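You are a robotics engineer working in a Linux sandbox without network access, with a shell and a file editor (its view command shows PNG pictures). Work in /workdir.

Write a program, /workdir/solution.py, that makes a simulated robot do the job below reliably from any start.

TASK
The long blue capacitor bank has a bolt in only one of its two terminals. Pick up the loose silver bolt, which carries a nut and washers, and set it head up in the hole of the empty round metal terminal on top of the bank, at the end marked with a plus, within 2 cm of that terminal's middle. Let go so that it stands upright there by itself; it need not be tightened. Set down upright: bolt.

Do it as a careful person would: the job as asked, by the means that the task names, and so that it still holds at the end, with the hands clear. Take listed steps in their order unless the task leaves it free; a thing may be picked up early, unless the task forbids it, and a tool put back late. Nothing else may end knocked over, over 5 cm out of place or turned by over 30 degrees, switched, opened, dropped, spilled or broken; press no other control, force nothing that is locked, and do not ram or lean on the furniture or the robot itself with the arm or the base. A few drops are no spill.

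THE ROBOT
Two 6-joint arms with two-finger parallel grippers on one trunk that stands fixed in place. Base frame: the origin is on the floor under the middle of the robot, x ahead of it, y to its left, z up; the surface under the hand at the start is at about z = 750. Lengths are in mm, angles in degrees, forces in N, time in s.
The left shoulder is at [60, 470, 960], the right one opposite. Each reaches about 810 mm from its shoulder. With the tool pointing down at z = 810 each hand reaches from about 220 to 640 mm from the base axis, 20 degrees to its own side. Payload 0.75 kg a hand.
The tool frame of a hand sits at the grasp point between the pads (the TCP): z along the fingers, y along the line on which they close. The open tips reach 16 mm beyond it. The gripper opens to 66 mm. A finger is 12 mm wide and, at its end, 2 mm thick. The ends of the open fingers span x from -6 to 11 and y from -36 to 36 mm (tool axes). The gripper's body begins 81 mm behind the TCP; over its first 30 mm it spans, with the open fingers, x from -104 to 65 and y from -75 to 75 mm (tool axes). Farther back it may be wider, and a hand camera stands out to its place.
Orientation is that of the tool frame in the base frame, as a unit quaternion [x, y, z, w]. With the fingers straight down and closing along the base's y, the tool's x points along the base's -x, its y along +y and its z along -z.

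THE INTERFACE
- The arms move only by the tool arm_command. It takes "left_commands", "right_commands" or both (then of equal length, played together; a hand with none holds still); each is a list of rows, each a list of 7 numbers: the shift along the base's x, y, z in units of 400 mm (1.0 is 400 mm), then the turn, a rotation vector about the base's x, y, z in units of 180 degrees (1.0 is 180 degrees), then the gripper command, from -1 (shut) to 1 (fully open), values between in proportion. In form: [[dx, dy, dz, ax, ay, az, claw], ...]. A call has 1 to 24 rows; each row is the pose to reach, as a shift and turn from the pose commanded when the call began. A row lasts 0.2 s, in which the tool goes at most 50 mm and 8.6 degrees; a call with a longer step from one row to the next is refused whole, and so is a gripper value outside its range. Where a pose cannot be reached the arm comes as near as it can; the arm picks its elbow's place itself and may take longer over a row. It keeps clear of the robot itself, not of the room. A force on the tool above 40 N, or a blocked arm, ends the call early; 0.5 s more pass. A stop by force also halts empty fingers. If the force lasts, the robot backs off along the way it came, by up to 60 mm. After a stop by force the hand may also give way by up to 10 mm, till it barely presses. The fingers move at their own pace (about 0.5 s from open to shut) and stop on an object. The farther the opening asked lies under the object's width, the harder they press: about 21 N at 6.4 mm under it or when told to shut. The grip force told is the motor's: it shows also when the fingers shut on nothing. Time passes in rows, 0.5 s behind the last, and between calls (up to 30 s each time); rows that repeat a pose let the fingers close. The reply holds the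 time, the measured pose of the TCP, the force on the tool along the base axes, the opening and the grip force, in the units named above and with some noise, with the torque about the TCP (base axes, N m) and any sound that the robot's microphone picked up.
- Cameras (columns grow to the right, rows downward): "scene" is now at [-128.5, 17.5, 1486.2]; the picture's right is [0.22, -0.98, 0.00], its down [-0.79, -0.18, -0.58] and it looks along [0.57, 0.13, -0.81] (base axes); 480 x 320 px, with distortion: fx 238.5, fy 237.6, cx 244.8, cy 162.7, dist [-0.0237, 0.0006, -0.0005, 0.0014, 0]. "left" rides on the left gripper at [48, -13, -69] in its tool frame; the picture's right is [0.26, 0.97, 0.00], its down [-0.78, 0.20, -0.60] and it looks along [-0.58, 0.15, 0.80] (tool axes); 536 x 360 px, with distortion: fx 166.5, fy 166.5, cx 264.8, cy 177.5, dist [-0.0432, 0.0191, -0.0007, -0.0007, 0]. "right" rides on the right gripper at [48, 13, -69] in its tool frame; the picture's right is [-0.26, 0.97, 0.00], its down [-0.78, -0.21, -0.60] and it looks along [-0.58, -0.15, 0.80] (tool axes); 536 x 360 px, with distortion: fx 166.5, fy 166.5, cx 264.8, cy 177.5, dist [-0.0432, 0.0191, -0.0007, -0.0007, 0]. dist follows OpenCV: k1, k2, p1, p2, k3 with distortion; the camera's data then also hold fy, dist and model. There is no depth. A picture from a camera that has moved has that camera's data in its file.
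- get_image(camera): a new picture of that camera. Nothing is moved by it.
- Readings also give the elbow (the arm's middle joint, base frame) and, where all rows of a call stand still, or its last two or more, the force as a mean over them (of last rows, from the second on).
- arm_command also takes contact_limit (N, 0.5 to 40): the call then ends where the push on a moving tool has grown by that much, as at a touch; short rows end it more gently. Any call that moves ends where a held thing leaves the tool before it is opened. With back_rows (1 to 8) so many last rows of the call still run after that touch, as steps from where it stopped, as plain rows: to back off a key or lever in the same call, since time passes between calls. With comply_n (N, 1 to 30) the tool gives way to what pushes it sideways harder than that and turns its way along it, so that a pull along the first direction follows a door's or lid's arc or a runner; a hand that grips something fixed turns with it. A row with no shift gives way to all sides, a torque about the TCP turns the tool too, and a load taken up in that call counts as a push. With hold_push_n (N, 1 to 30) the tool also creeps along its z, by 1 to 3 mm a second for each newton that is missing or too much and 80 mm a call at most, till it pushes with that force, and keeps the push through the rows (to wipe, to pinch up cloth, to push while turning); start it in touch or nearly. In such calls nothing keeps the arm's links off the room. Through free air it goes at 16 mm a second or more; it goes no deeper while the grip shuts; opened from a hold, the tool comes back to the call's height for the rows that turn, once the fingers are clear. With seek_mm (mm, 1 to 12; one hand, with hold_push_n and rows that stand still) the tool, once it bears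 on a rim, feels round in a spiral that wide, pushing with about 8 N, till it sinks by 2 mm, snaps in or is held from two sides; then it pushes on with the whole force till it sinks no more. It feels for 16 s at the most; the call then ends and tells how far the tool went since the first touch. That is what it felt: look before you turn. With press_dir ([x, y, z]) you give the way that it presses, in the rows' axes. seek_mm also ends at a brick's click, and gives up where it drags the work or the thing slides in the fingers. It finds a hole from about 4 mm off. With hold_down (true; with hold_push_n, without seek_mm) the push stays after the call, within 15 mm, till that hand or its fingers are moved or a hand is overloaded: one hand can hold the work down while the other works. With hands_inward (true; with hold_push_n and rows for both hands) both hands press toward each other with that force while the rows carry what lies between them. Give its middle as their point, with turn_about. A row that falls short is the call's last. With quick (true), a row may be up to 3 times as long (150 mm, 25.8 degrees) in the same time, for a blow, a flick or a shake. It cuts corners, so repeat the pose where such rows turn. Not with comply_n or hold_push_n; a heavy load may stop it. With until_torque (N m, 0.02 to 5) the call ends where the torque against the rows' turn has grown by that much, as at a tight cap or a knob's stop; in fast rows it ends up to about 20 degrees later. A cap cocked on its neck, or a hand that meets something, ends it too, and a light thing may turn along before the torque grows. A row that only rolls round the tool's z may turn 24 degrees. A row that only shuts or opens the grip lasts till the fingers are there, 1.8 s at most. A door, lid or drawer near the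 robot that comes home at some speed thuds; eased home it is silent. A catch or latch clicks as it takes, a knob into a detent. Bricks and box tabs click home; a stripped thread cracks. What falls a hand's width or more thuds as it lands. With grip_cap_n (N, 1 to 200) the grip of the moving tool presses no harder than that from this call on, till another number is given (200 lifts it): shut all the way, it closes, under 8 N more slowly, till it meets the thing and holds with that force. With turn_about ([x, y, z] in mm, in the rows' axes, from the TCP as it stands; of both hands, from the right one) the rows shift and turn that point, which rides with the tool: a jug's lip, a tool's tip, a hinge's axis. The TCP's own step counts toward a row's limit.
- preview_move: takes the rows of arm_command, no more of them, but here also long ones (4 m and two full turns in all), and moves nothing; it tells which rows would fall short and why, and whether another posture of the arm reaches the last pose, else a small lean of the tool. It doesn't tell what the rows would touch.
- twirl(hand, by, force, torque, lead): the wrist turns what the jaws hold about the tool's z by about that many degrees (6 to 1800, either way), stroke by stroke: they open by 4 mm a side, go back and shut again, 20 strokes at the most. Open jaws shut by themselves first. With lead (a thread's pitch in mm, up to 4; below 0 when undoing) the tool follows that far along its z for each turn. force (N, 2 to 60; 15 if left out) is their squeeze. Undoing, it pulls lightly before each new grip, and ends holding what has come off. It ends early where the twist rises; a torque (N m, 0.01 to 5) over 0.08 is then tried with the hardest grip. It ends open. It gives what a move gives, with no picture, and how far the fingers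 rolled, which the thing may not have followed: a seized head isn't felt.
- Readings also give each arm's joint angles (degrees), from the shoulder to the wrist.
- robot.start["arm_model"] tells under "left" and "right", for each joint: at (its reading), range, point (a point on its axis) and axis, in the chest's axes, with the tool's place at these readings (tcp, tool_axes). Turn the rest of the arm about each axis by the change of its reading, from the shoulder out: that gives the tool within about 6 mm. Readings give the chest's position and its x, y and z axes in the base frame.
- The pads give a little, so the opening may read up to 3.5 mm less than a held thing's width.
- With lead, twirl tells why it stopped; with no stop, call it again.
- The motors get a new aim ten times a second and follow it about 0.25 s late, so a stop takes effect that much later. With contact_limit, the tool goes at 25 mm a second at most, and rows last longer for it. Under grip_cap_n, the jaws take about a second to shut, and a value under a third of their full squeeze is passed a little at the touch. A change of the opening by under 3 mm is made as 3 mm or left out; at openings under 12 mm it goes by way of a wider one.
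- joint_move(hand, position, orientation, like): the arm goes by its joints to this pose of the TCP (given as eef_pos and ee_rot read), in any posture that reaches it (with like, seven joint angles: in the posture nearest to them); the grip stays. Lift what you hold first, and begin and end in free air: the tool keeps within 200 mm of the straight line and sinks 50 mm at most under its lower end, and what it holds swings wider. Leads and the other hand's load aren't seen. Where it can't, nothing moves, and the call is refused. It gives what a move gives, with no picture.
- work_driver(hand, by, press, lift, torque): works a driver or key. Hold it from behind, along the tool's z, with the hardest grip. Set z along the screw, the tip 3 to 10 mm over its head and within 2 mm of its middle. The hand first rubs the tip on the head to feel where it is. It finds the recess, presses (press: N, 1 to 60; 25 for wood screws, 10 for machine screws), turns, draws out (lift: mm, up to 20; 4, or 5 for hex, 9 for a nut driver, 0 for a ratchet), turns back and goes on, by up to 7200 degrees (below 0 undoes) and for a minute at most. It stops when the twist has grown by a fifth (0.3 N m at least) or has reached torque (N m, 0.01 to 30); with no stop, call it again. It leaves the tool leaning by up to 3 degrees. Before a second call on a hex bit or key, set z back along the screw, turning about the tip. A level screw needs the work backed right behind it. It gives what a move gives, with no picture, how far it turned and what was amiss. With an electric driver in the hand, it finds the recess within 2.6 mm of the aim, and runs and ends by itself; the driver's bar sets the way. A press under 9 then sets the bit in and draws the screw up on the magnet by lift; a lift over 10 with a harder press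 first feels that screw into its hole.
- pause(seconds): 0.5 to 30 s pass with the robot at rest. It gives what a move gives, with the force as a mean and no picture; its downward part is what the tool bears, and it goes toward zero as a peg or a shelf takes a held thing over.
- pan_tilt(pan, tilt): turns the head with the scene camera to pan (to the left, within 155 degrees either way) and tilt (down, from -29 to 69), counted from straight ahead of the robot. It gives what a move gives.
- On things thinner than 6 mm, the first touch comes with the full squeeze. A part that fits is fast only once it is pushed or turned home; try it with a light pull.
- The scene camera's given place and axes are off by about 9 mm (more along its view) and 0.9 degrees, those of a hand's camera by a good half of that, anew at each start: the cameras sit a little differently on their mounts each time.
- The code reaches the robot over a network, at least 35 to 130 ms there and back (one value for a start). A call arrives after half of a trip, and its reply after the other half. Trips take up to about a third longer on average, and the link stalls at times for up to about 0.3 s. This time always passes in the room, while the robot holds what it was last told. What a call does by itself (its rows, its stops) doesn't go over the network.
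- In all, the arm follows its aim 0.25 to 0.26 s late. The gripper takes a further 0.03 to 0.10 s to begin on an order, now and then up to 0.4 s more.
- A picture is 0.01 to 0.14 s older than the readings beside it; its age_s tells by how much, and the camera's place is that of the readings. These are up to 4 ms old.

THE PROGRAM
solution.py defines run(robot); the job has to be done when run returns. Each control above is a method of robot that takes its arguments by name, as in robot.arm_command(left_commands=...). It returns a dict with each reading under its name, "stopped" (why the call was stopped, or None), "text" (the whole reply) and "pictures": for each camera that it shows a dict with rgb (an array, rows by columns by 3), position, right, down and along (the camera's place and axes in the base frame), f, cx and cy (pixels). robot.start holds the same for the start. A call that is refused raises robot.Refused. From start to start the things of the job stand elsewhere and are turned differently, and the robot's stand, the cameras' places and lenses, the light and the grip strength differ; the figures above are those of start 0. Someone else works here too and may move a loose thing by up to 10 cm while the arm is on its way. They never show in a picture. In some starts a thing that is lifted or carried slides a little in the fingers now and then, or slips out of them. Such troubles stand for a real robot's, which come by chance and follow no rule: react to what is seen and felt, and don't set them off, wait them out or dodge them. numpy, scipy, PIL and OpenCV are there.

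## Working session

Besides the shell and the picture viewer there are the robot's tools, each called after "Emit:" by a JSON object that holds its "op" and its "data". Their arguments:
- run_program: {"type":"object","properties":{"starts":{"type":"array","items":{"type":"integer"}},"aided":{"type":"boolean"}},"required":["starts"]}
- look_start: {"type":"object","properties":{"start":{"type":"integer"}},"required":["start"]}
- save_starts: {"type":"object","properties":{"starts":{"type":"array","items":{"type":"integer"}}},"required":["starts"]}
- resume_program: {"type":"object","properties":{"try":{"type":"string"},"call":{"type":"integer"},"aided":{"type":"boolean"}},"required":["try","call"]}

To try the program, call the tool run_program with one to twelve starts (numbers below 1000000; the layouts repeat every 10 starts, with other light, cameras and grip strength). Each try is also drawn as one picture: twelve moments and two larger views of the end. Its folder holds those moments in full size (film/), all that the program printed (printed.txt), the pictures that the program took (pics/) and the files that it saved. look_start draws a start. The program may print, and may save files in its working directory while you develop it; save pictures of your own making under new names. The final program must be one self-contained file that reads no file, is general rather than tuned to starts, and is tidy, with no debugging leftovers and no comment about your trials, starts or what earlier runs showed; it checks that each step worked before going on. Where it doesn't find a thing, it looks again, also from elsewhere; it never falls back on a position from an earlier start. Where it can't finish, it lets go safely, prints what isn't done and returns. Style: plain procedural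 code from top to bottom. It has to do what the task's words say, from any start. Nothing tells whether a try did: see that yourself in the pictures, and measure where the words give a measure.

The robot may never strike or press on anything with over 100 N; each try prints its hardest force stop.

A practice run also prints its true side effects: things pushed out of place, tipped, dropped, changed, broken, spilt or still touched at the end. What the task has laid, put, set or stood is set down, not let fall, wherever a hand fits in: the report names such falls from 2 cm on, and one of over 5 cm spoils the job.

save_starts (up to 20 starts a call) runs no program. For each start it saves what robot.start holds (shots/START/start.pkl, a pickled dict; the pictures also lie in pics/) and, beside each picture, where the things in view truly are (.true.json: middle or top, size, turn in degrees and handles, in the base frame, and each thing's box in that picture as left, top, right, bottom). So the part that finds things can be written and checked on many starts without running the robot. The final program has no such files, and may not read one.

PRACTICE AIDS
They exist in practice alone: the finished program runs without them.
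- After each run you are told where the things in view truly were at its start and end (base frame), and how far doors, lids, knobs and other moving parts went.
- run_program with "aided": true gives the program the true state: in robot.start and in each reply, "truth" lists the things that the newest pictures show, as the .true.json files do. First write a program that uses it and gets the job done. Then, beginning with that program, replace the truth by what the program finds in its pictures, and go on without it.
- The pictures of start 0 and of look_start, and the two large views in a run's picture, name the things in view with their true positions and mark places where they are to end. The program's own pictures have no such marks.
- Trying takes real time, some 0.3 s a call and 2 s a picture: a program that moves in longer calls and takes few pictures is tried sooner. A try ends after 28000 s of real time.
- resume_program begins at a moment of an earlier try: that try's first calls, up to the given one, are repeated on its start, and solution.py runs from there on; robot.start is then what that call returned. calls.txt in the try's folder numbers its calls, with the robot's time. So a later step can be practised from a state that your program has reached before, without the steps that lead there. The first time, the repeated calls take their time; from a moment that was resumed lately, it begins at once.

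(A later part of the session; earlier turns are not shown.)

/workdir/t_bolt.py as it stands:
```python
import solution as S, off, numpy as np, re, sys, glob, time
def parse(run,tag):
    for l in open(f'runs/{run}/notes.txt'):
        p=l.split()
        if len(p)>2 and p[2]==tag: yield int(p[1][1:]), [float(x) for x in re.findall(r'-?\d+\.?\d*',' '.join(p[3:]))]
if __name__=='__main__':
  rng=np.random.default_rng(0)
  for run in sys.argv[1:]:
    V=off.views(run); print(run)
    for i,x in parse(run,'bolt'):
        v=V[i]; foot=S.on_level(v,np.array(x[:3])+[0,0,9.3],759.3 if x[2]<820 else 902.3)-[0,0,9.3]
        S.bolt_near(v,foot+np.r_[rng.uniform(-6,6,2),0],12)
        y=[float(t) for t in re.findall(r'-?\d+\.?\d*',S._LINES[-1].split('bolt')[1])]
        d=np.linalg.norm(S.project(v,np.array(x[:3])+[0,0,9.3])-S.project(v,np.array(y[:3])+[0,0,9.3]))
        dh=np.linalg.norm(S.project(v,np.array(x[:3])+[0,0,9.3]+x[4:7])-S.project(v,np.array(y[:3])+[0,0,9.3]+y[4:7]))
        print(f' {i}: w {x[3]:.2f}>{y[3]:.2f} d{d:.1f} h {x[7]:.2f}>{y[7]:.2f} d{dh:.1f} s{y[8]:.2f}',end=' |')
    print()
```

```bash
cd /workdir && cat src/b_find.py
```

```text
# ---------------------------------------------------------------- the bank

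def bank_ends(values):
    x, y, yaw = values
    half = TERMINAL_SPAN / 2 * np.array([np.cos(np.radians(yaw)), np.sin(np.radians(yaw)), 0])
    return np.array([x, y, TABLE_Z]) + np.outer([-1, 1], half)


def bank_in(picture):
    """The places on the table under the bank's terminals, and how well it covers a blue patch."""
    red, green, blue = np.moveaxis(cv2.GaussianBlur(picture["rgb"].astype(np.float32), (0, 0), 0.8), 2, 0)
    mask = (((blue - red) / (blue + red + 15) > 0.3) & (blue > green)).astype(np.uint8)
    _, labels, stats, _ = cv2.connectedComponentsWithStats(cv2.morphologyEx(mask, cv2.MORPH_CLOSE, np.ones((5, 5))))
    ring = arc(BANK_WIDTH / 2, 0.0, 12, 0)[:, :3]
    cell = np.vstack([ring, ring + BANK_HEIGHT * UP])

    def misfit(values, patch):
        corners = project(picture, (bank_ends(values)[:, None] + cell).reshape(-1, 3))
        hull = cv2.convexHull((16 * corners).astype(np.int32))
        shape = cv2.fillConvexPoly(np.zeros(patch.shape, np.uint8), hull, 255, cv2.LINE_AA, 4) / 255
        common = shape[patch].sum()
        return 1 - common / (shape.sum() + patch.sum() - common)

    ends, cover = None, 0.0
    for label in 1 + np.argsort(-stats[1:, cv2.CC_STAT_AREA])[:3]:
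        patch = labels == label
        rays = pixel_rays(picture, np.argwhere(patch)[:, ::-1])
        middle = on_level(picture, picture["position"] + rays, TABLE_Z + BANK_HEIGHT / 2).mean(0)
        guess = min((np.r_[middle[:2], yaw] for yaw in range(0, 180, 15)), key=lambda values: misfit(values, patch))
        simplex = guess + np.vstack([np.zeros(3), np.diag([15, 15, 6])])
        fit = minimize(misfit, guess, (patch,), "Nelder-Mead", options={"initial_simplex": simplex, "xatol": 0.5})
        if 1 - fit.fun > cover:
            ends, cover = bank_ends(fit.x), 1 - fit.fun
    return ends, cover


def find_bank(arm):
    """The places on the table under the bank's terminals, the left one first, or None."""
    robot = arm["robot"]
    withdraw(arm, 400.0)
    for gaze in (None, (0, 55), (30, 50), (-30, 50), (0, 35)):
        if gaze:
            robot.pan_tilt(pan=gaze[0], tilt=gaze[1])
        ends, cover = bank_in(robot.get_image(camera="scene")["pictures"]["scene"])
        note("BANK", ends, cover)
        if cover > 0.55:
            return ends[np.argsort(-ends[:, 1])]
    return None


def bank_heading(ends):
    """The direction across the bank, away from the robot."""
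    along = ends[0] - ends[1]
    return np.degrees(np.arctan(-along[0] / along[1]))


def before_bank(ends, offsets):
    """Places on the table, given across and along the bank from its middle."""
    return ends.mean(0) + offsets @ Rotation.from_euler("z", bank_heading(ends), degrees=True).as_matrix().T


# ---------------------------------------------------------------- round parts

WASHER = np.vstack([arc(WASHER_RADIUS, 0.0, 16, 0, 60, 140), arc(WASHER_RADIUS, 0.0, 16, 0, -140, -60),
                    arc(WASHER_RADIUS, -0.8, 18, 0, -60, 60), arc(SPRING_RADIUS, 0.7, 10, -1, -70, 70)])
FLANGE = np.vstack([arc(FLANGE_RADIUS, FLANGE_HEIGHT - CROWN_HEIGHT, 12, 0, 20, 110),
                    arc(FLANGE_RADIUS, FLANGE_HEIGHT - CROWN_HEIGHT, 12, 0, -110, -20)])
HEAD = np.vstack([arc(HEX_RADIUS + 0.35, 0.0, 18, 1), FLANGE[::2]])
TERMINAL = np.vstack([arc(TERMINAL_RADIUS, 0.0, 48, 1), arc(HOLE_RADIUS, 0.0, 12, -1, 90, 270)])


def hexagon(yaw):
    """The rim of the head's top, with a corner towards the yaw."""
    side = line([HEX_RADIUS, -2.2, 0], [HEX_RADIUS, 2.2, 0], [0, 0, 0], 4, 1)
    turns = Rotation.from_euler("z", yaw + np.arange(30, 360, 60)[:, None], degrees=True)
    return np.vstack([moved(side, matrix, 0.0) for matrix in turns.as_matrix()])


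def facing(view, place, outline):
    """The outline, turned about the vertical so that its x points to the camera."""
    towards = view["position"] - place
    return moved(outline, Rotation.from_euler("z", np.arctan2(towards[1], towards[0])).as_matrix(), 0.0)


def disc_near(view, outline, place, radius, heights=(0.0,)):
    """The middle of a level round part, and which points of its outline are borne out."""
    span = np.arange(-radius, radius + 0.1, 1.0)
    places = (place + lattice(span, span, heights)).reshape(-1, 3)
    outline = facing(view, place, outline)
    guess = places[match_scores(view, outline[::2], places, 1.0).argmax()]
    return fit_outline([view], lambda values, shot: (shot, moved(outline, np.eye(3), values)), guess, [8, 8, 8])


def head_near(view, place, radius):
    """The middle of the top of the bolt's head, and the share of its rim that is borne out."""
    span, yaws = np.arange(-radius, radius + 0.1, 0.6), np.arange(0, 60, 10)
    places = (place + lattice(span, span, [0.0])).reshape(-1, 3)
    flange = facing(view, place, FLANGE)
    scores = np.array([match_scores(view, np.vstack([hexagon(yaw), flange[::2]]), places, 0.8) for yaw in yaws])
    turn, spot = np.unravel_index(scores.argmax(), scores.shape)

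    def shape(values, shot):
        return shot, moved(np.vstack([hexagon(values[3]), flange]), np.eye(3), values[:3])

    values, borne = fit_outline([view], shape, np.r_[places[spot], yaws[turn]], [8, 8, 1.5, 20])
    return values[:3], borne[:24].mean() * (scores.max() > 0.5)


def terminal_near(view, place, radius, share):
    """The middle of the empty terminal, if that share of its rim and hole is borne out, or None."""
    middle, borne = disc_near(view, TERMINAL, place, radius, (-8, 0, 8))
    note("terminal", middle, borne[:48].mean(), borne[48:].mean())
    return middle if borne.mean() > share else None


def bolt_near(view, foot, radius):
    """The marks of the standing bolt: its washer and head with their heights, as far as seen."""
    span = np.arange(-radius, radius + 0.1, 1.0)
    places = foot + lattice(span, span, [-8, 0, 8])
    scores = match_scores(view, facing(view, foot, WASHER)[::2], places + WASHER_HEIGHT * UP, 1.0)
    scores += maximum_filter(match_scores(view, facing(view, foot, HEAD), places + CROWN_HEIGHT * UP, 0.8), (7, 7, 1))
    foot = places.reshape(-1, 3)[scores.argmax()]
    washer, borne = disc_near(view, WASHER, foot + WASHER_HEIGHT * UP, 2)
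    head, support = head_near(view, foot + CROWN_HEIGHT * UP, 6)
    note("bolt", washer - WASHER_HEIGHT * UP, borne.mean(), head - washer, support, scores.max())
    return [(WASHER_HEIGHT, washer)] * int(borne.mean() > 0.55) + [(CROWN_HEIGHT, head)] * int(support > 0.65)


def bolts_in(view, places):
    """Those of a grid of places on which a bolt seems to stand, the likeliest first."""
    head = np.vstack([arc(HEX_RADIUS + 0.35, CROWN_HEIGHT, 12, 1), arc(FLANGE_RADIUS, FLANGE_HEIGHT, 12, 0)])
    scores = match_scores(view, arc(WASHER_RADIUS, WASHER_HEIGHT, 24, 0), places, 0.8)
    scores += maximum_filter(match_scores(view, head, places, 0.8), 5)
    peaks = (scores == maximum_filter(scores, 31)) & (scores > 0.78)
    note("candidate", places[peaks], scores[peaks])
    return places[peaks][np.argsort(-scores[peaks])]


# ---------------------------------------------------------------- measuring from several sides

def sighting(arm, marks):
    """Keeps points seen at known heights over a place, in the tool's axes, with the tool's read pose."""
    position, turn = tool_pose(arm)
    return {"position": position, "turn": arm["skew"].inv() * turn, "skew": arm["skew"],
            "marks": [(height, turn.inv().apply(point - position)) for height, point in marks]}


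def ray_misses(miss, ray, sideways, lengthways):
    """A miss at the end of a camera's ray, in units of what is to be expected across and along it."""
    reach = np.linalg.norm(ray)
    along = miss @ ray / reach
    return np.r_[(miss - along * ray / reach) / sideways, along / lengthways] / reach


def triangulate(arm, sightings, guess, doubt):
    """The place that the sightings agree on, or None.

    Also corrects the tool's read attitude, which is in doubt by so many degrees. The play in the
    joints lets the read position drift a little from each sighting to the next."""
    prior = sightings[0]["skew"].as_rotvec(degrees=True)

    def misses(values):
        skew = Rotation.from_rotvec(values[3:6], degrees=True)
        drifts = np.r_[values[6:], 0, 0, 0].reshape(-1, 3)
        parts = [(values[3:6] - prior) / doubt, np.diff(drifts, axis=0).ravel() / 0.4]
        for seen, drift in zip(sightings, drifts):
            for height, point in seen["marks"]:
                miss = (skew * seen["turn"]).inv().apply(values[:3] + height * UP + drift - seen["position"]) - point
                parts.append(ray_misses(miss, point - arm["camera_at"], 0.002, 0.025))
        return np.concatenate(parts)

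    fit = least_squares(misses, np.r_[guess, prior, np.zeros(3 * len(sightings) - 3)], loss="soft_l1")
    note("triangulate", fit.x[:3], fit.x[3:6], np.abs(fit.fun).max())
    if np.abs(fit.fun).max() > 10:
        return None
    arm["skew"] = Rotation.from_rotvec(fit.x[3:6], degrees=True)
    return fit.x[:3]


# ---------------------------------------------------------------- the bolt in the hand

def make_grip(flange, axis):
    """A grip tells where the bolt's flange, upward axis and foot are in the tool's axes."""
    return {"flange": flange, "axis": axis, "foot": flange - FLANGE_HEIGHT * axis}


def upright(grip, heading):
    """The tool's attitude that holds the bolt upright."""
    return Rotation.align_vectors([UP], [attitude(heading, 0).apply(grip["axis"])])[0] * attitude(heading, 0)


def holding(arm):
    return arm["opening"] == 0 and arm["reading"][arm["hand"] + "_opening"] > 6


def fit_grip(arm, view, grip):
    """The grip that the view shows near the given one, and the share of the washer's rim that bears it out."""
    level = Rotation.align_vectors([UP], [grip["axis"]])[0]
    view = placed(view, level.apply(arm["camera_at"] - grip["flange"]), level * arm["camera_turn"])
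    washer, borne = disc_near(view, WASHER, (WASHER_HEIGHT - FLANGE_HEIGHT) * UP, 10)
    head, support = head_near(view, (CROWN_HEIGHT - FLANGE_HEIGHT) * UP, 4)
    marks = [(WASHER_HEIGHT, washer, 0.0015)] + [(CROWN_HEIGHT, head, 0.004)] * int(support > 0.6)

    # The fingers taper behind the pads, so the opening tells how deep the flange sits.
    openings = [12.4, 13.8, 14.4, 15.0, 15.5, 17.0]
    depth = np.interp(view["opening"], openings, [-3.8, 0.6, 3.1, 5.0, 5.8, 10.0])
    doubt = np.interp(view["opening"], openings, [1.5, 0.6, 0.6, 0.6, 0.6, 4.0])

    def misses(values):
        flange = grip["flange"] + level.inv().apply(values[:3])
        parts = [(flange - [grip["flange"][0], 0, depth]) / [1.5, 0.3, doubt]]
        for height, point, spread in marks:
            miss = values[:3] + tilted(values[3:]).apply((height - FLANGE_HEIGHT) * UP) - point
            parts.append(ray_misses(miss, point - view["position"], spread, 0.03))
        return np.concatenate(parts)

    values = least_squares(misses, np.zeros(5), loss="soft_l1").x
    axis = (level.inv() * tilted(values[3:])).apply(UP)
    note("held", grip["flange"] + level.inv().apply(values[:3]), "up", tool_pose(arm)[1].apply(axis)[:2], borne.mean(), support, "open", view["opening"])
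    return make_grip(grip["flange"] + level.inv().apply(values[:3]), axis), borne.mean()


def check_grip(arm, view, grip):
    """The grip as it is now, also after the bolt has slid or swung in the fingers, or None."""
    if not holding(arm):
        return None
    for swing in (0, 15, -15, 30, 45):
        axis = Rotation.from_euler("y", swing, degrees=True).apply(grip["axis"])
        found, support = fit_grip(arm, view, make_grip(grip["flange"], axis))
        if np.linalg.norm(found["axis"] - axis) > 0.08:
            found, support = fit_grip(arm, view, found)
        if support > 0.5:
            return found
    return None
```

```bash
cd /workdir && cat src/c_job.py
```

```text
# ---------------------------------------------------------------- the steps of the job

def rise(arm, height):
    position, turn = tool_pose(arm)
    if position[2] < height - 10:
        move(arm, np.r_[position[:2], height], turn, np.zeros(3))


def withdraw(arm, side):
    """Takes the hand up and out to its own side."""
    rise(arm, CLEAR_Z)
    position, turn = tool_pose(arm)
    if (position[1] - side) * side < 0:
        move(arm, np.array([360.0, side, CLEAR_Z]), attitude(0, GRIP_LEAN * holding(arm)), np.zeros(3))


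def find_terminal(arm):
    """The middle of the top of the terminal that holds no bolt, and the bank's ends, or None."""
    ends = find_bank(arm)
    if ends is None:
        return None
    for offset in ([-10, 0, 130], [-25, 25, 150], [0, -25, 120]):
        for end in ends + TERMINAL_HEIGHT * UP:
            move(arm, end + offset, attitude(0, GRIP_LEAN))
            view = look(arm)
            middle = terminal_near(view, end, 55, 0.82)
            if middle is not None:
                terminal = on_level(view, middle, end[2])
                return terminal, ends + terminal - end
    return None


def reach_bolt(arm, foot, turn):
    """Brings the open fingers round the bolt's flange. Gives the place of its foot, or None."""
    set_opening(arm, 36.0)
    sightings, level = [], foot[2]
    for side, gap in ((70, 115), (55, 65), (28, 60), (0, 80), (0, 55), (0, 35)):
        if not move(arm, foot + turn.apply([0, side, 0]) + (FLANGE_HEIGHT + gap) * UP, turn):
            return None
        marks = bolt_near(look(arm), foot, 10 if sightings else 25)
        if marks:
            sightings.append(sighting(arm, marks))
            foot = triangulate(arm, sightings, foot, 3.0)
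        if not sightings or foot is None or abs(foot[2] - level) > 25 or not (marks or side):
            return None
    arm["opening"] = 30.0
    for gap in (17, 0):
        if not move(arm, foot + (FLANGE_HEIGHT + gap) * UP, turn, within=7.0):
            return None
    note("LANDED", tool_point(arm, GRIP_POINT) - foot - FLANGE_HEIGHT * UP)
    return foot


def pick_bolt(arm, foot, heading):
    """Takes the standing bolt. Gives the grip and where it stood, or None."""
    turn = attitude(heading, GRIP_LEAN)
    foot = reach_bolt(arm, foot, turn)
    if foot is None:
        return None
    arm["opening"] = 0.0
    command(arm, np.zeros(3), rest=7, grip_cap_n=GRIP_FORCE)
    position, now = tool_pose(arm)
    expected = make_grip(now.inv().apply(foot + FLANGE_HEIGHT * UP - position), now.inv().apply(UP))
    grip, support = fit_grip(arm, look(arm), expected)
    note("GRIP", arm["reading"]["left_opening"], arm["reading"]["left_gripper_force"], expected["flange"])
    if not holding(arm) or support < 0.3:
        set_opening(arm, 36.0)
        return None
    move(arm, foot + 40 * UP, turn, grip["foot"], pace=10.0)
    return grip, foot


def fetch_bolt(arm, ends):
    """Searches the table in front of the bank for the bolt and picks it up."""
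    heading = bank_heading(ends)
    places = before_bank(ends, lattice(np.arange(-220, -40, 1.5), np.arange(-220, 220, 1.5), [0])[:, :, 0])
    for back, side in ((90, 0), (140, 60), (130, -30), (90, 130), (60, 30), (110, 0)):
        rise(arm, TABLE_Z + 250)
        move(arm, before_bank(ends, np.array([-back, side, 250])), attitude(heading, 0))
        for foot in bolts_in(look(arm), places)[:2]:
            taken = pick_bolt(arm, foot, heading)
            if taken:
                return taken
            rise(arm, TABLE_Z + 250)
    return None


def reach_terminal(arm, grip, terminal, sightings, path):
    """Carries the bolt along a path beside and above the terminal, measuring both on the way.

    Gives the last known grip, and the terminal's middle or None."""
    for side, gap in path:
        if not move(arm, terminal + [0, side, gap], upright(grip, 0), grip["foot"]) or not holding(arm):
            return grip, None
        view = look(arm)
        found = check_grip(arm, view, grip)
        grip = found or grip
        middle = terminal_near(view, terminal, 10 if sightings else 30, 0.45)
        if middle is not None:
            sightings.append(sighting(arm, [(0.0, middle)]))
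            terminal = triangulate(arm, sightings, terminal, 1.2)
        if terminal is None or (side == 0 and len(sightings) < 2):
            return grip, None
    return grip, terminal if found else None


def set_bolt(arm, grip, terminal):
    """Lines the bolt up just above the hole and lets it slide in.

    A bolt that meets the thread while its head is pinched is thrown aside; a free one centres itself.
    Gives the last known grip, and the terminal's middle or None."""
    sightings, path = [], ((-80, 70), (-55, 35), (-28, 35), (0, 65), (0, 45), (0, 25))
    for allowed in np.linspace(1.0, 2.0, 9):
        grip, terminal = reach_terminal(arm, grip, terminal, sightings, path)
        if terminal is None or not move(arm, terminal + 7 * UP, upright(grip, 0), grip["foot"], rest=6):
            break
        found = check_grip(arm, look(arm), grip)
        grip, path = found or grip, path[-2:]
        miss = tool_point(arm, grip["foot"]) - terminal
        slant = np.hypot(*tool_pose(arm)[1].apply(grip["axis"])[:2])
        note("HOVER", miss, slant)
        if found and np.hypot(*miss[:2]) < allowed and 3.5 < miss[2] < 10 and slant < 0.05:
            set_opening(arm, 36.0)
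            break
    return grip, terminal


def put_back(arm, grip, foot, heading):
    """Stands the held bolt where it was taken from."""
    rise(arm, TABLE_Z + 250)
    for gap in (200, 60, 35, 15):
        move(arm, foot + gap * UP, upright(grip, heading), grip["foot"])
        grip = check_grip(arm, look(arm), grip) or grip
    for _ in range(3):
        if move(arm, foot + UP, upright(grip, heading), grip["foot"], within=4.0):
            break
    note("DOWN", tool_point(arm, grip["foot"]) - foot, arm["reading"]["left_force"])
    set_opening(arm, 36.0)


def bolt_on_terminal(arm, terminal):
    """Where the bolt's foot stands on or beside the terminal, seen from the lifted hand, or None."""
    turn = tool_pose(arm)[1]
    for side, gap in ((0, 30), (0, 60), (-30, 60)):
        move(arm, terminal + [0, side, FLANGE_HEIGHT + gap], turn)
        view = look(arm)
        marks = bolt_near(view, terminal, 14)
        if marks:
            height, point = marks[0]
            return on_level(view, point, terminal[2] + height) - height * UP
    return None


def do_job(arm):
    """Gives None when the bolt stands in the terminal, or else what went wrong."""
    if not calibrate_camera(arm):
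        return "the hand camera could not be set up"
    terminal = standing = None
    for _ in range(5):
        if terminal is None:
            found = find_terminal(arm)
            if found is None:
                return "no bank with an empty terminal was found"
            terminal, ends = found
        taken = pick_bolt(arm, standing, bank_heading(ends)) if standing is not None else None
        taken = taken or fetch_bolt(arm, ends)
        if not taken:
            return "no standing bolt could be picked up"
        grip, stood = taken
        rise(arm, terminal[2] + 110)
        grip, terminal = set_bolt(arm, grip, terminal)
        standing = None
        if holding(arm):
            put_back(arm, grip, stood, bank_heading(ends))
        elif terminal is not None:
            standing = bolt_on_terminal(arm, terminal)
            note("RESULT", None if standing is None else standing - terminal)
            if standing is not None and np.hypot(*(standing - terminal)[:2]) < 3:
                return None
    return "the bolt would not go into the hole"


def run(robot):
    withdraw(take_arm(robot, "right"), -400.0)
    arm = take_arm(robot, "left")
    rise(arm, CLEAR_Z)
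    trouble = do_job(arm)
    withdraw(arm, 330.0)
    print(f"Not done: {trouble}." if trouble else "The bolt stands in the plus terminal.")
```

```bash
cd /workdir && cat x_fault.py && cat shim.py && cut -c1-170 runs/051_start46/notes.txt | grep -vE '^(MOVE)' | tail -110
```

```text
_n = {"find": 0, "open": 0}
_find_terminal = find_terminal
def find_terminal(arm):
    found = _find_terminal(arm); _n["find"] += 1
    if _n["find"] == 1: return found[0] + [0, -70, 0], found[1]
    return found
_set_bolt = set_bolt
def set_bolt(arm, grip, terminal):
    global set_opening
    _n["open"] += 1
    real = set_opening
    if _n["open"] == 2:
        def set_opening(arm, opening):
            position, turn = tool_pose(arm)
            move(arm, position + [0, -6.5, -2], turn, np.zeros(3))
            return real(arm, opening)
    try: return _set_bolt(arm, grip, terminal)
    finally: set_opening = real


# ---- development recorder
import pickle as _pk, traceback as _tb, time as _time
_LOG, _LINES, _LAST = [], [], {}
def _fmt(x):
    if isinstance(x, dict): return "{" + " ".join(f"{k}={_fmt(v)}" for k, v in x.items()) + "}"
    if isinstance(x, (list, tuple, np.ndarray)): return "[" + " ".join(_fmt(v) for v in x) + "]"
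    if isinstance(x, (float, np.floating)): return f"{x:.3f}" if abs(x) < 1 else f"{x:.1f}"
    return str(x)
def note(*things):
    _LINES.append(f"#{_LAST.get('n',0)} v{len(_LOG)-1} " + " ".join(_fmt(t) for t in things))
_look = look
def look(arm):
    v = _look(arm)
    _LOG.append(({k: x for k, x in v.items() if k != "channel"}, tool_pose(arm)[0], tool_pose(arm)[1].as_quat(), _LAST.get("truth"), _LAST.get("n")))
    return v
class _Rec:
    def __init__(s, robot): s._r = robot; s.start = robot.start; s.Refused = robot.Refused
    def __getattr__(s, name):
        f = getattr(s._r, name)
        def call(**kw):
            r = f(**kw); _LAST["n"] = _LAST.get("n", 0) + 1
            if r.get("stopped"): note("STOPPED", r["stopped"])
            for l in r.get("text", "").split("\n"):
                if l and not l.startswith(("left", "right", "clock", "chest", "head", "taken")): note("TEXT", l[:200])
            if "truth" in r and name == "get_image":
                T = {t["name"]: t for t in r["truth"] if t["name"].startswith("plus")}
                _LAST["truth"] = T
                b = T.get("plus terminal bolt"); w = T.get("plus terminal washer") or T.get("plus terminal nut")
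                k = [t for t in r["truth"] if t["name"] == "supercapacitor bank"]
                note("   truth", b and (b["centre"], b["yaw"], b["foot_top_z"][0]), w and w["axis"][:2], k and k[0]["centre"])
            return r
        return call
_run = run
def run(robot):
    try: _run(_Rec(robot))
    except Exception: _LINES.append(_tb.format_exc()); print("CRASH", _tb.format_exc()[-300:])
    finally:
        open("notes.txt", "w").write("\n".join(_LINES) + "\n"); _pk.dump(_LOG, open("log.pkl", "wb"))
def checkpoint(arm, **things):
    n = _LAST.get("n", 0)
    note("CHECKPOINT", n)
    _pk.dump(({k: v for k, v in arm.items() if k != "robot"}, things), open(f"state{n}.pkl", "wb"))
def restore(robot, blob):
    import base64
    arm, things = _pk.loads(base64.b64decode(blob))
    arm["robot"] = robot
    return arm, things
def true_bolt():
    T = _LAST["truth"]; w = T.get("plus terminal washer") or T.get("plus terminal nut") or T.get("plus spring washer"); b = T.get("plus terminal bolt")
    return b and b["centre"], w and w["axis"][:2]
#70 v24    truth [[238.0 -31.0 776.0] 102.0 750.0] [0.000 0.000] [335.0 49.0 821.0]
#70 v25 bolt [239.0 -32.5 751.4] 1.0 [1.5 0.397 39.8] 0.875 1.5
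#70 v25 triangulate [239.8 -32.4 750.5] [-0.645 1.2 2.0] 1.1
#71 v25 MOVE 2.0 20.0 [239.8 -32.4 831.1]
#72 v25    truth [[238.0 -31.0 776.0] 102.0 750.0] [0.000 0.000] [335.0 49.0 821.0]
#72 v26 bolt [239.1 -32.8 751.6] 1.0 [2.5 0.930 38.2] 0.000 0.959
#72 v26 triangulate [239.6 -32.6 750.5] [-0.650 1.2 2.0] 1.1
#73 v26 MOVE 0.966 7.0 [239.6 -32.6 813.1]
#74 v26 MOVE 0.902 7.0 [239.6 -32.6 796.1]
#74 v26 LANDED [0.397 -0.402 0.703]
#76 v26    truth [[238.0 -31.0 776.0] 102.0 750.0] [0.000 0.020] [335.0 49.0 821.0]
#76 v27 held [0.534 0.158 3.1] up [0.021 0.027] 0.683 0.792 open 14.4
#76 v27 GRIP 14.4 4.8 [0.894 -0.654 2.6]
#77 v27 MOVE 9.7 20.0 [239.6 -32.6 790.5]
#78 v27 MOVE 16.0 20.0 [239.8 -30.9 1003.0]
#79 v27 MOVE 2.0 20.0 [315.8 126.9 963.0]
#80 v27    truth [[312.0 128.0 988.0] 98.0 962.0] [-0.050 0.000] [335.0 49.0 821.0]
#80 v28 held [0.386 0.001 1.8] up [0.011 -0.005] 0.817 0.500 open 14.1
#80 v28 terminal [312.3 202.7 898.6] 1.0 1.0
#80 v28 triangulate [312.3 202.7 898.6] [-0.650 1.2 2.0] 0.000
#81 v28 MOVE 1.5 20.0 [312.3 147.7 933.6]
#82 v28    truth [[309.0 149.0 960.0] 99.0 934.0] [-0.060 0.010] [335.0 49.0 821.0]
#82 v29 held [0.310 0.000 1.8] up [0.006 0.012] 0.800 0.333 open 14.1
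#82 v29 terminal [312.9 203.4 897.3] 1.0 1.0
#82 v29 triangulate [312.6 203.1 897.8] [-0.649 1.2 2.0] 0.187
#83 v29 MOVE 1.0 20.0 [312.6 175.1 932.8]
#84 v29    truth [[310.0 175.0 958.0] 99.0 932.0] [-0.070 0.000] [335.0 49.0 821.0]
#84 v30 held [0.213 0.001 1.8] up [-0.002 -0.001] 0.950 0.000 open 14.1
#84 v30 terminal [313.2 204.8 895.9] 1.0 1.0
#84 v30 triangulate [313.2 204.8 896.1] [-0.475 1.1 2.3] 0.668
#85 v30 MOVE 3.4 20.0 [313.2 204.8 961.1]
#86 v30    truth [[310.0 203.0 989.0] 98.0 962.0] [-0.060 0.010] [335.0 49.0 821.0]
#86 v31 held [0.251 -0.000 1.9] up [0.008 0.003] 0.900 0.500 open 14.1
#86 v31 terminal [313.8 206.2 895.7] 1.0 1.0
#86 v31 triangulate [314.4 205.3 894.0] [-0.914 1.1 2.0] 1.0
#87 v31 MOVE 2.4 20.0 [314.4 205.3 939.0]
#88 v31    truth [[310.0 207.0 966.0] 98.0 940.0] [-0.070 0.010] [335.0 49.0 821.0]
#88 v32 held [0.247 0.000 1.8] up [-0.006 0.001] 0.917 0.000 open 14.1
#88 v32 terminal [314.4 205.7 894.4] 1.0 1.0
#88 v32 triangulate [314.7 205.8 894.0] [-0.773 1.0 2.0] 1.1
#89 v32 MOVE 1.5 20.0 [314.7 205.8 919.0]
#90 v32    truth [[313.0 207.0 944.0] 99.0 918.0] [-0.070 0.000] [335.0 49.0 821.0]
#90 v33 held [0.248 -0.000 1.9] up [0.000 -0.000] 0.833 0.000 open 14.1
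#90 v33 terminal [314.7 205.6 894.0] 0.792 1.0
#90 v33 triangulate [314.6 205.5 893.9] [-0.905 1.1 1.9] 1.1
#91 v33 MOVE 1.5 20.0 [314.6 205.5 900.9]
#92 v33    truth [[310.0 207.0 927.0] 99.0 900.0] [-0.070 0.000] [335.0 49.0 821.0]
#92 v34 held [0.153 0.001 1.8] up [-0.003 0.001] 0.800 0.000 open 14.1
#92 v34 HOVER [-1.0 0.667 7.9] 0.003
#93 v34 MOVE 4.0 20.0 [314.6 205.5 938.9]
#94 v34    truth [[312.0 204.0 961.0] 99.0 934.0] [-0.080 0.040] [335.0 49.0 821.0]
#94 v35 held [0.241 -0.001 0.643] up [0.025 0.045] 0.833 0.000 open 13.8
#94 v35 terminal [314.2 205.3 894.7] 1.0 1.0
#94 v35 triangulate [314.5 205.4 894.0] [-0.889 1.1 1.9] 1.0
#95 v35 MOVE 3.2 20.0 [314.5 205.4 919.0]
#96 v35    truth [[311.0 205.0 946.0] 99.0 919.0] [-0.110 0.000] [335.0 49.0 821.0]
#96 v36 held [0.306 -0.001 0.632] up [-0.005 0.007] 0.817 0.000 open 13.8
#96 v36 terminal [314.7 205.3 893.8] 0.854 1.0
#96 v36 triangulate [314.7 205.3 894.0] [-0.921 1.1 1.9] 1.0
#97 v36 MOVE 0.925 20.0 [314.7 205.3 901.0]
#98 v36    truth [[312.0 206.0 925.0] 100.0 898.0] [-0.110 -0.010] [335.0 49.0 821.0]
#98 v37 held [0.210 0.001 0.553] up [0.001 -0.004] 0.817 0.375 open 13.8
#98 v37 HOVER [0.853 0.285 6.7] 0.005
#99 v37 MOVE 2.0 20.0 [315.6 198.8 944.9]
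#100 v37 TEXT heard: thud
#101 v37 TEXT heard: thud
#101 v37 MOVE 3.8 20.0 [314.7 205.3 969.6]
#102 v37    truth [[119.0 226.0 12.0] 38.0 -2.0] None [335.0 49.0 821.0]
#102 v38 bolt [334.9 211.6 848.8] 0.833 [-22.9 -9.0 80.4] 0.000 0.787
#102 v38 RESULT [-4.8 -1.8 0.000]
#104 v38 MOVE 1.8 20.0 [301.4 273.0 1054.6]
#105 v38    truth [[119.0 226.0 12.0] 38.0 -2.0] None [335.0 49.0 821.0]
#105 v39 bolt [288.1 213.8 923.1] 0.233 [9.6 2.2 14.0] 0.333 0.970
#106 v39 MOVE 5.7 20.0 [245.5 39.2 1000.0]
#107 v39    truth [[119.0 226.0 12.0] 38.0 -2.0] None [335.0 49.0 821.0]
#107 v40 candidate [] []
#108 v40 MOVE 2.1 20.0 [188.6 92.7 1000.0]
#109 v40    truth [[119.0 226.0 12.0] 38.0 -2.0] None [335.0 49.0 821.0]
#109 v41 candidate [[258.2 -171.9 750.0]] [0.846]
#111 v41 MOVE 6.0 20.0 [249.7 -102.4 910.6]
#112 v41    truth [[119.0 226.0 12.0] 38.0 -2.0] None [335.0 49.0 821.0]
#112 v42 bolt [259.0 -202.1 753.7] 0.200 [-6.1 14.4 46.5] 0.000 0.736
#113 v42 MOVE 84.0 20.0 [247.7 -96.9 1000.0]
#114 v42 MOVE 83.7 20.0 [247.0 -95.9 1000.0]
#115 v42 MOVE 6.7 20.0 [209.5 4.5 1000.0]
#116 v42    truth [[119.0 226.0 12.0] 38.0 -2.0] None [335.0 49.0 821.0]
#116 v43 candidate [[263.2 -175.8 750.0]] [0.788]
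#118 v43 MOVE 22.6 20.0 [254.7 -106.3 910.6]
#119 v43 MOVE 63.0 20.0 [249.2 -90.7 1000.0]
#120 v43 MOVE 57.7 20.0 [247.5 -87.7 1000.0]
#121 v43 MOVE 14.0 20.0 [229.8 168.2 1000.0]
#122 v43    truth [[119.0 226.0 12.0] 38.0 -2.0] None [335.0 49.0 821.0]
#122 v44 candidate [[291.8 -125.5 750.0]] [0.802]
#124 v44 MOVE 2.9 20.0 [283.3 -56.0 910.6]
#125 v44    truth [[119.0 226.0 12.0] 38.0 -2.0] None [335.0 49.0 821.0]
#125 v45 bolt [293.7 -130.7 752.7] 0.383 [0.875 8.0 47.5] 0.000 0.626
#126 v45 MOVE 7.6 20.0 [281.3 -55.3 1000.0]
#127 v45 MOVE 14.6 20.0 [271.7 72.6 1000.0]
#128 v45    truth [[119.0 226.0 12.0] 38.0 -2.0] None [335.0 49.0 821.0]
#128 v46 candidate [] []
#129 v46 MOVE 1.1 20.0 [276.6 73.3 1000.0]
#130 v46 MOVE 3.3 20.0 [225.7 36.7 1000.0]
#131 v46    truth [[119.0 226.0 12.0] 38.0 -2.0] None [335.0 49.0 821.0]
#131 v47 candidate [[263.2 -175.8 750.0]] [0.790]
#133 v47 MOVE 17.1 20.0 [254.7 -106.3 910.6]
#134 v47    truth [[119.0 226.0 12.0] 38.0 -2.0] None [335.0 49.0 821.0]
#134 v48 bolt [274.9 -211.7 712.1] 0.250 [-17.4 23.1 83.0] 0.000 0.727
#135 v48 MOVE 74.0 20.0 [251.8 -90.9 1000.0]
#136 v48 MOVE 199.3 20.0 [251.5 -89.7 1130.0]
#137 v48 MOVE 7.1 20.0 [360.0 330.0 1130.0]
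```

```bash
cd /workdir && cat v4.py t_truth.py sm.py; ls runs/051_start46; ls runs/051_start46/pics | wc -l
```

```text
import pickle,numpy as np,cv2,util,sys
ims=[]
for a in sys.argv[1].split(','):
    r,idx=a.split(':')
    L=pickle.load(open(f'runs/{r}/log.pkl','rb'))
    for i in map(int,idx.split('+')):
        v=L[i][0]
        im=util.gam(util.crop(v['rgb'],(275,135),int(sys.argv[3]) if len(sys.argv)>3 else 55,float(sys.argv[4]) if len(sys.argv)>4 else 4),0.6)
        cv2.putText(im,f'{r}:{i}',(3,14),0,0.5,(255,255,0),1)
        ims.append(im)
util.sheet(ims,int(sys.argv[2]),'/tmp/see.png')
import solution as S, off, numpy as np, re, sys, glob, pickle
from t_bolt import parse
# true state at the last hover of each run, and tilt on the way
for run in sorted(sum([glob.glob(f'runs/{a}_start*') for a in sys.argv[1:]],[]),key=lambda r:int(r.split('start')[1])):
    run=run[5:]; V=off.views(run); H=list(parse(run,'HOVER'))
    if not H: continue
    end=V[-1]['truth']['plus terminal bolt']['centre']
    out=[]
    for i,x in H:
        T=V[i]['truth']; b=T['plus terminal bolt']; w=T.get('plus terminal washer') or T.get('plus terminal nut')
        ax=np.array(w['axis']); ax=ax*np.sign(ax[2]); foot=np.array(b['centre'])-26*ax-[end[0],end[1],893]
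        out.append('est(%.1f %.1f %.1f) true(%.1f %.1f %.0f) tilt(%.2f %.2f)'%(*x[:3],*foot,*ax[:2]))
    print(run.split('start')[1],out[-1])
import sys,re,glob,os
for run in sorted(glob.glob(f'runs/{sys.argv[1]}_start*'),key=lambda r:int(r.split('start')[1])):
    L=[l.split(' ',2) for l in open(run+'/notes.txt') if l.startswith('#')]
    L=[l[2].strip() for l in L]
    num=lambda s:[float(x) for x in re.findall(r'-?\d+\.?\d*',s)]
    g=lambda t:[num(l) for l in L if l.startswith(t)]
    op=[x[-1] for x in g('held')]; ops=[op[i] for i in range(len(op)) if i==0 or abs(op[i]-op[i-1])>0.15]
    bad=[l[:70] for l in L if l.startswith(('STOP','TEXT'))]
    T=[x for x in g('truth') if len(x)>=8]
    print(run.split('start')[1],'mnt',[x[-1] for x in g('mount')],'surv',len(g('candidate')),'bolt',len(g('bolt')),'minw %.2f'%min([x[3] for x in g('bolt')]+[9]),
      'tri %.1f'%max([x[-1] for x in g('triang')]+[0]),'grip',[x[2:] for x in g('GRIP')],'open',ops,'minh %.2f'%min([x[5] for x in g('held')]+[9]),'hov',len(g('HOVER')),'res',[x[:2] for x in g('RESULT')],bad or '',open(run+'/printed.txt').read().strip()[:12])
calls.txt
film
film.png
log.pkl
notes.txt
pics
printed.txt
solution.py
108
```

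```bash
cd /workdir && python v4.py 051_start46:26+27+28+30+33+34+37+38 4 55 4; grep -E "held|truth" runs/051_start46/notes.txt | cut -c1-150 | head -50 | tail -36
```

```text
#35 v11 held [-0.544 0.000 3.1] up [0.024 0.049] 0.683 0.000 open 14.4
#37 v11    truth [[314.0 86.0 956.0] 94.0 929.0] [-0.040 0.010] [335.0 49.0 821.0]
#37 v12 held [-0.668 0.001 3.0] up [-0.000 0.003] 0.800 0.000 open 14.4
#39 v12    truth [[314.0 110.0 957.0] 95.0 931.0] [-0.040 0.010] [335.0 49.0 821.0]
#39 v13 held [-0.739 0.001 3.1] up [0.007 0.005] 0.867 0.000 open 14.4
#41 v13    truth [[314.0 136.0 983.0] 94.0 956.0] [-0.050 0.010] [335.0 49.0 821.0]
#41 v14 held [-0.838 0.001 3.0] up [-0.006 -0.001] 0.867 0.458 open 14.4
#43 v14    truth [[238.0 -28.0 976.0] 101.0 950.0] [-0.050 -0.010] [335.0 49.0 821.0]
#43 v15 held [0.236 0.058 3.1] up [-0.042 -0.005] 0.917 0.750 open 14.4
#45 v15    truth [[234.0 -29.0 853.0] 102.0 827.0] [-0.020 0.030] [335.0 49.0 821.0]
#45 v16 held [0.010 0.036 3.0] up [-0.005 0.027] 0.850 0.667 open 14.4
#47 v16    truth [[237.0 -24.0 793.0] 102.0 766.0] [0.000 -0.030] [335.0 49.0 821.0]
#47 v17 held [0.095 -0.001 3.1] up [0.027 -0.028] 0.817 0.000 open 14.4
#49 v17    truth [[238.0 -32.0 790.0] 102.0 764.0] [-0.020 -0.010] [335.0 49.0 821.0]
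#49 v18 held [0.171 -0.001 3.1] up [0.006 -0.006] 0.767 0.000 open 14.4
#55 v18    truth [[238.0 -31.0 776.0] 102.0 750.0] None [335.0 49.0 821.0]
#57 v18    truth [[238.0 -31.0 776.0] 102.0 750.0] None [335.0 49.0 821.0]
#59 v19    truth [[238.0 -31.0 776.0] 102.0 750.0] [0.000 0.000] [335.0 49.0 821.0]
#62 v20    truth [[238.0 -31.0 776.0] 102.0 750.0] [0.000 0.000] [335.0 49.0 821.0]
#64 v21    truth [[238.0 -31.0 776.0] 102.0 750.0] [0.000 0.000] [335.0 49.0 821.0]
#66 v22    truth [[238.0 -31.0 776.0] 102.0 750.0] [0.000 0.000] [335.0 49.0 821.0]
#68 v23    truth [[238.0 -31.0 776.0] 102.0 750.0] [0.000 0.000] [335.0 49.0 821.0]
#70 v24    truth [[238.0 -31.0 776.0] 102.0 750.0] [0.000 0.000] [335.0 49.0 821.0]
#72 v25    truth [[238.0 -31.0 776.0] 102.0 750.0] [0.000 0.000] [335.0 49.0 821.0]
#76 v26    truth [[238.0 -31.0 776.0] 102.0 750.0] [0.000 0.020] [335.0 49.0 821.0]
#76 v27 held [0.534 0.158 3.1] up [0.021 0.027] 0.683 0.792 open 14.4
#80 v27    truth [[312.0 128.0 988.0] 98.0 962.0] [-0.050 0.000] [335.0 49.0 821.0]
#80 v28 held [0.386 0.001 1.8] up [0.011 -0.005] 0.817 0.500 open 14.1
#82 v28    truth [[309.0 149.0 960.0] 99.0 934.0] [-0.060 0.010] [335.0 49.0 821.0]
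#82 v29 held [0.310 0.000 1.8] up [0.006 0.012] 0.800 0.333 open 14.1
#84 v29    truth [[310.0 175.0 958.0] 99.0 932.0] [-0.070 0.000] [335.0 49.0 821.0]
#84 v30 held [0.213 0.001 1.8] up [-0.002 -0.001] 0.950 0.000 open 14.1
#86 v30    truth [[310.0 203.0 989.0] 98.0 962.0] [-0.060 0.010] [335.0 49.0 821.0]
#86 v31 held [0.251 -0.000 1.9] up [0.008 0.003] 0.900 0.500 open 14.1
#88 v31    truth [[310.0 207.0 966.0] 98.0 940.0] [-0.070 0.010] [335.0 49.0 821.0]
#88 v32 held [0.247 0.000 1.8] up [-0.006 0.001] 0.917 0.000 open 14.1
```

View /tmp/see.png

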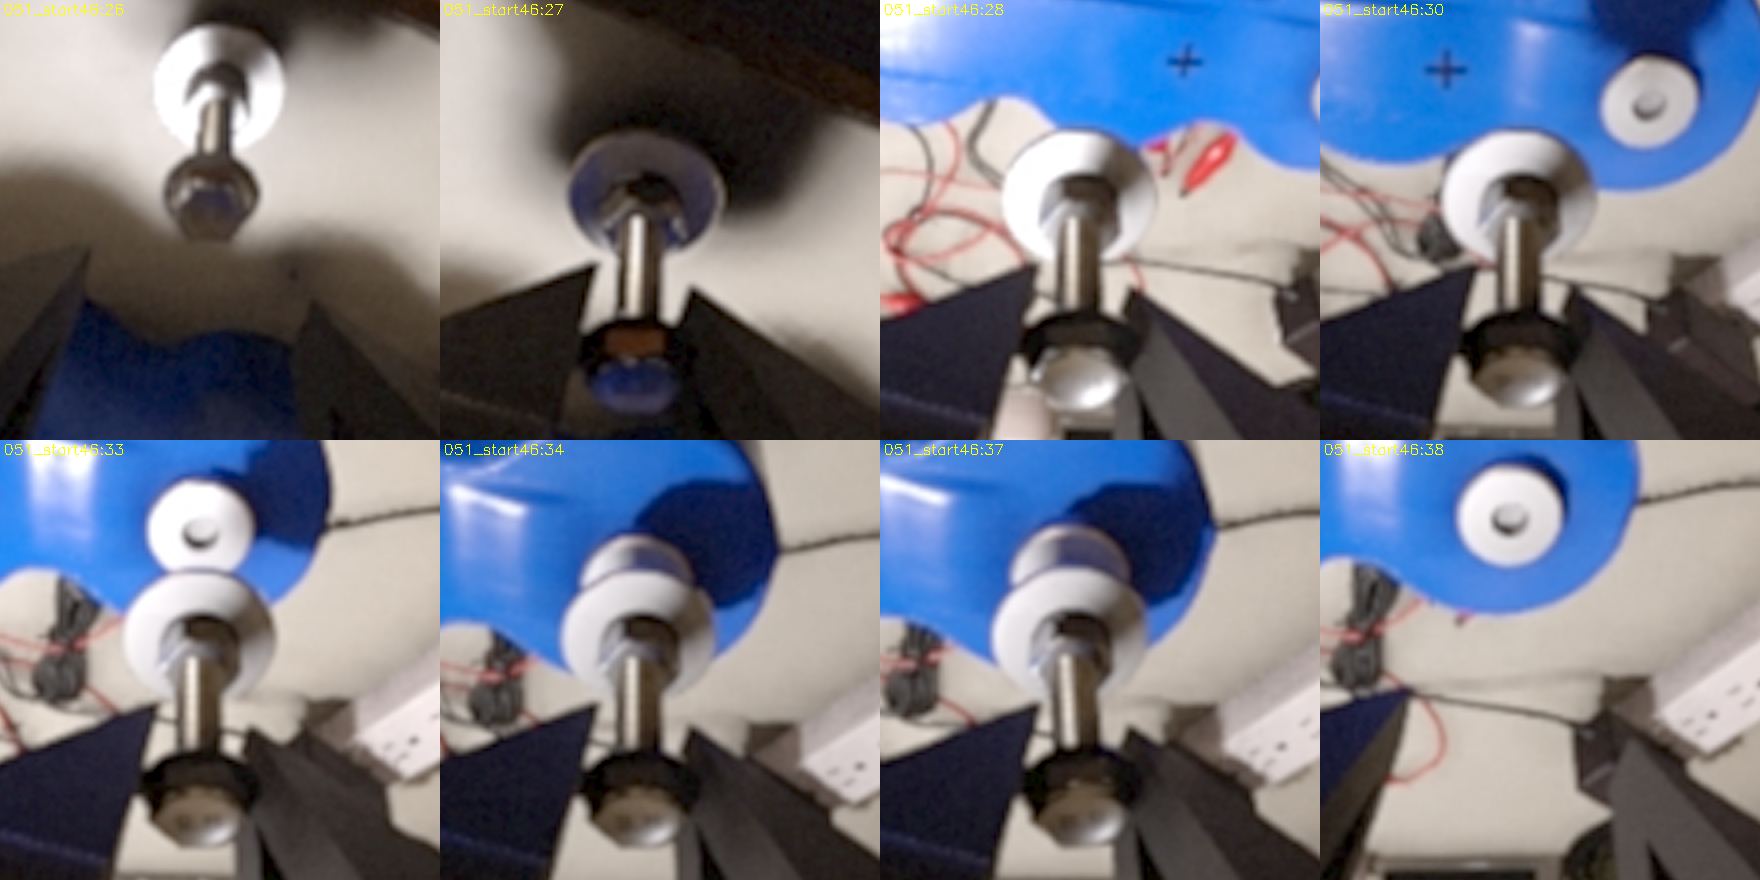

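```bash
cd /workdir && cat off.py t_tilt.py t_bolt.py | head -120; ls runs | tail -45 | tr '\n' ' '
```

```text
import solution as S, pickle, numpy as np
def views(run):
    out=[]
    for v,pos,q,truth,n in pickle.load(open(f'runs/{run}/log.pkl','rb')):
        out.append(dict(v, channel=160*(v["rgb"][...,:2].mean(2)/160)**0.7, pos=pos, quat=q, truth=truth))
    return out
def flush(pat=''):
    for l in S._LINES:
        if pat in l: print(l.split(' ',2)[2][:150])
    S._LINES.clear()
import solution as S, off, numpy as np, re, sys, glob, pickle
from t_bolt import parse
from scipy.spatial.transform import Rotation as R
A=[]
for run in sorted(sum([glob.glob(f'runs/{a}_start*') for a in sys.argv[1:]],[]),key=lambda r:int(r.split('start')[1])):
    run=run[5:]; V=off.views(run); H=dict(parse(run,'held')); Tr=dict(parse(run,'triangulate'))
    if 17 not in H: continue
    row=[]
    for i in range(10,18):
        T=V[i]['truth']; w=T.get('plus terminal washer') or T.get('plus terminal nut')
        ax=np.array(w['axis']); ax=ax*np.sign(ax[2]); row.append(ax[:2]-H[i][3:5])
    row=np.array(row); A.append(row)
    print(run.split('start')[1].rjust(2),' '.join('%3.0f,%3.0f'%tuple(100*r) for r in row),'| skew pick',Tr[9][3:6],'end',Tr[16][3:6],'open',H[17][-1])
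A=np.array(A); print('mean',np.round(100*A.mean(0),1).tolist()); print('std',np.round(100*A.std(0),1).tolist())
import solution as S, off, numpy as np, re, sys, glob, time
def parse(run,tag):
    for l in open(f'runs/{run}/notes.txt'):
        p=l.split()
        if len(p)>2 and p[2]==tag: yield int(p[1][1:]), [float(x) for x in re.findall(r'-?\d+\.?\d*',' '.join(p[3:]))]
if __name__=='__main__':
  rng=np.random.default_rng(0)
  for run in sys.argv[1:]:
    V=off.views(run); print(run)
    for i,x in parse(run,'bolt'):
        v=V[i]; foot=S.on_level(v,np.array(x[:3])+[0,0,9.3],759.3 if x[2]<820 else 902.3)-[0,0,9.3]
        S.bolt_near(v,foot+np.r_[rng.uniform(-6,6,2),0],12)
        y=[float(t) for t in re.findall(r'-?\d+\.?\d*',S._LINES[-1].split('bolt')[1])]
        d=np.linalg.norm(S.project(v,np.array(x[:3])+[0,0,9.3])-S.project(v,np.array(y[:3])+[0,0,9.3]))
        dh=np.linalg.norm(S.project(v,np.array(x[:3])+[0,0,9.3]+x[4:7])-S.project(v,np.array(y[:3])+[0,0,9.3]+y[4:7]))
        print(f' {i}: w {x[3]:.2f}>{y[3]:.2f} d{d:.1f} h {x[7]:.2f}>{y[7]:.2f} d{dh:.1f} s{y[8]:.2f}',end=' |')
    print()
033_start14 034_start14 035_start11 036_start11 037_start11 038_start11 039_start11 040_start11 041_start11 042_start11 043_start11 044_start0 044_start1 044_start2 045_start3 045_start4 045_start5 045_start6 045_start7 045_start8 045_start9 046_start10 046_start11 046_start12 046_start13 046_start14 046_start15 046_start16 046_start17 046_start18 046_start19 046_start8 047_start20 047_start22 047_start23 047_start25 047_start27 048_start30 048_start32 048_start33 048_start37 049_start41 050_start41 051_start45 051_start46 
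```

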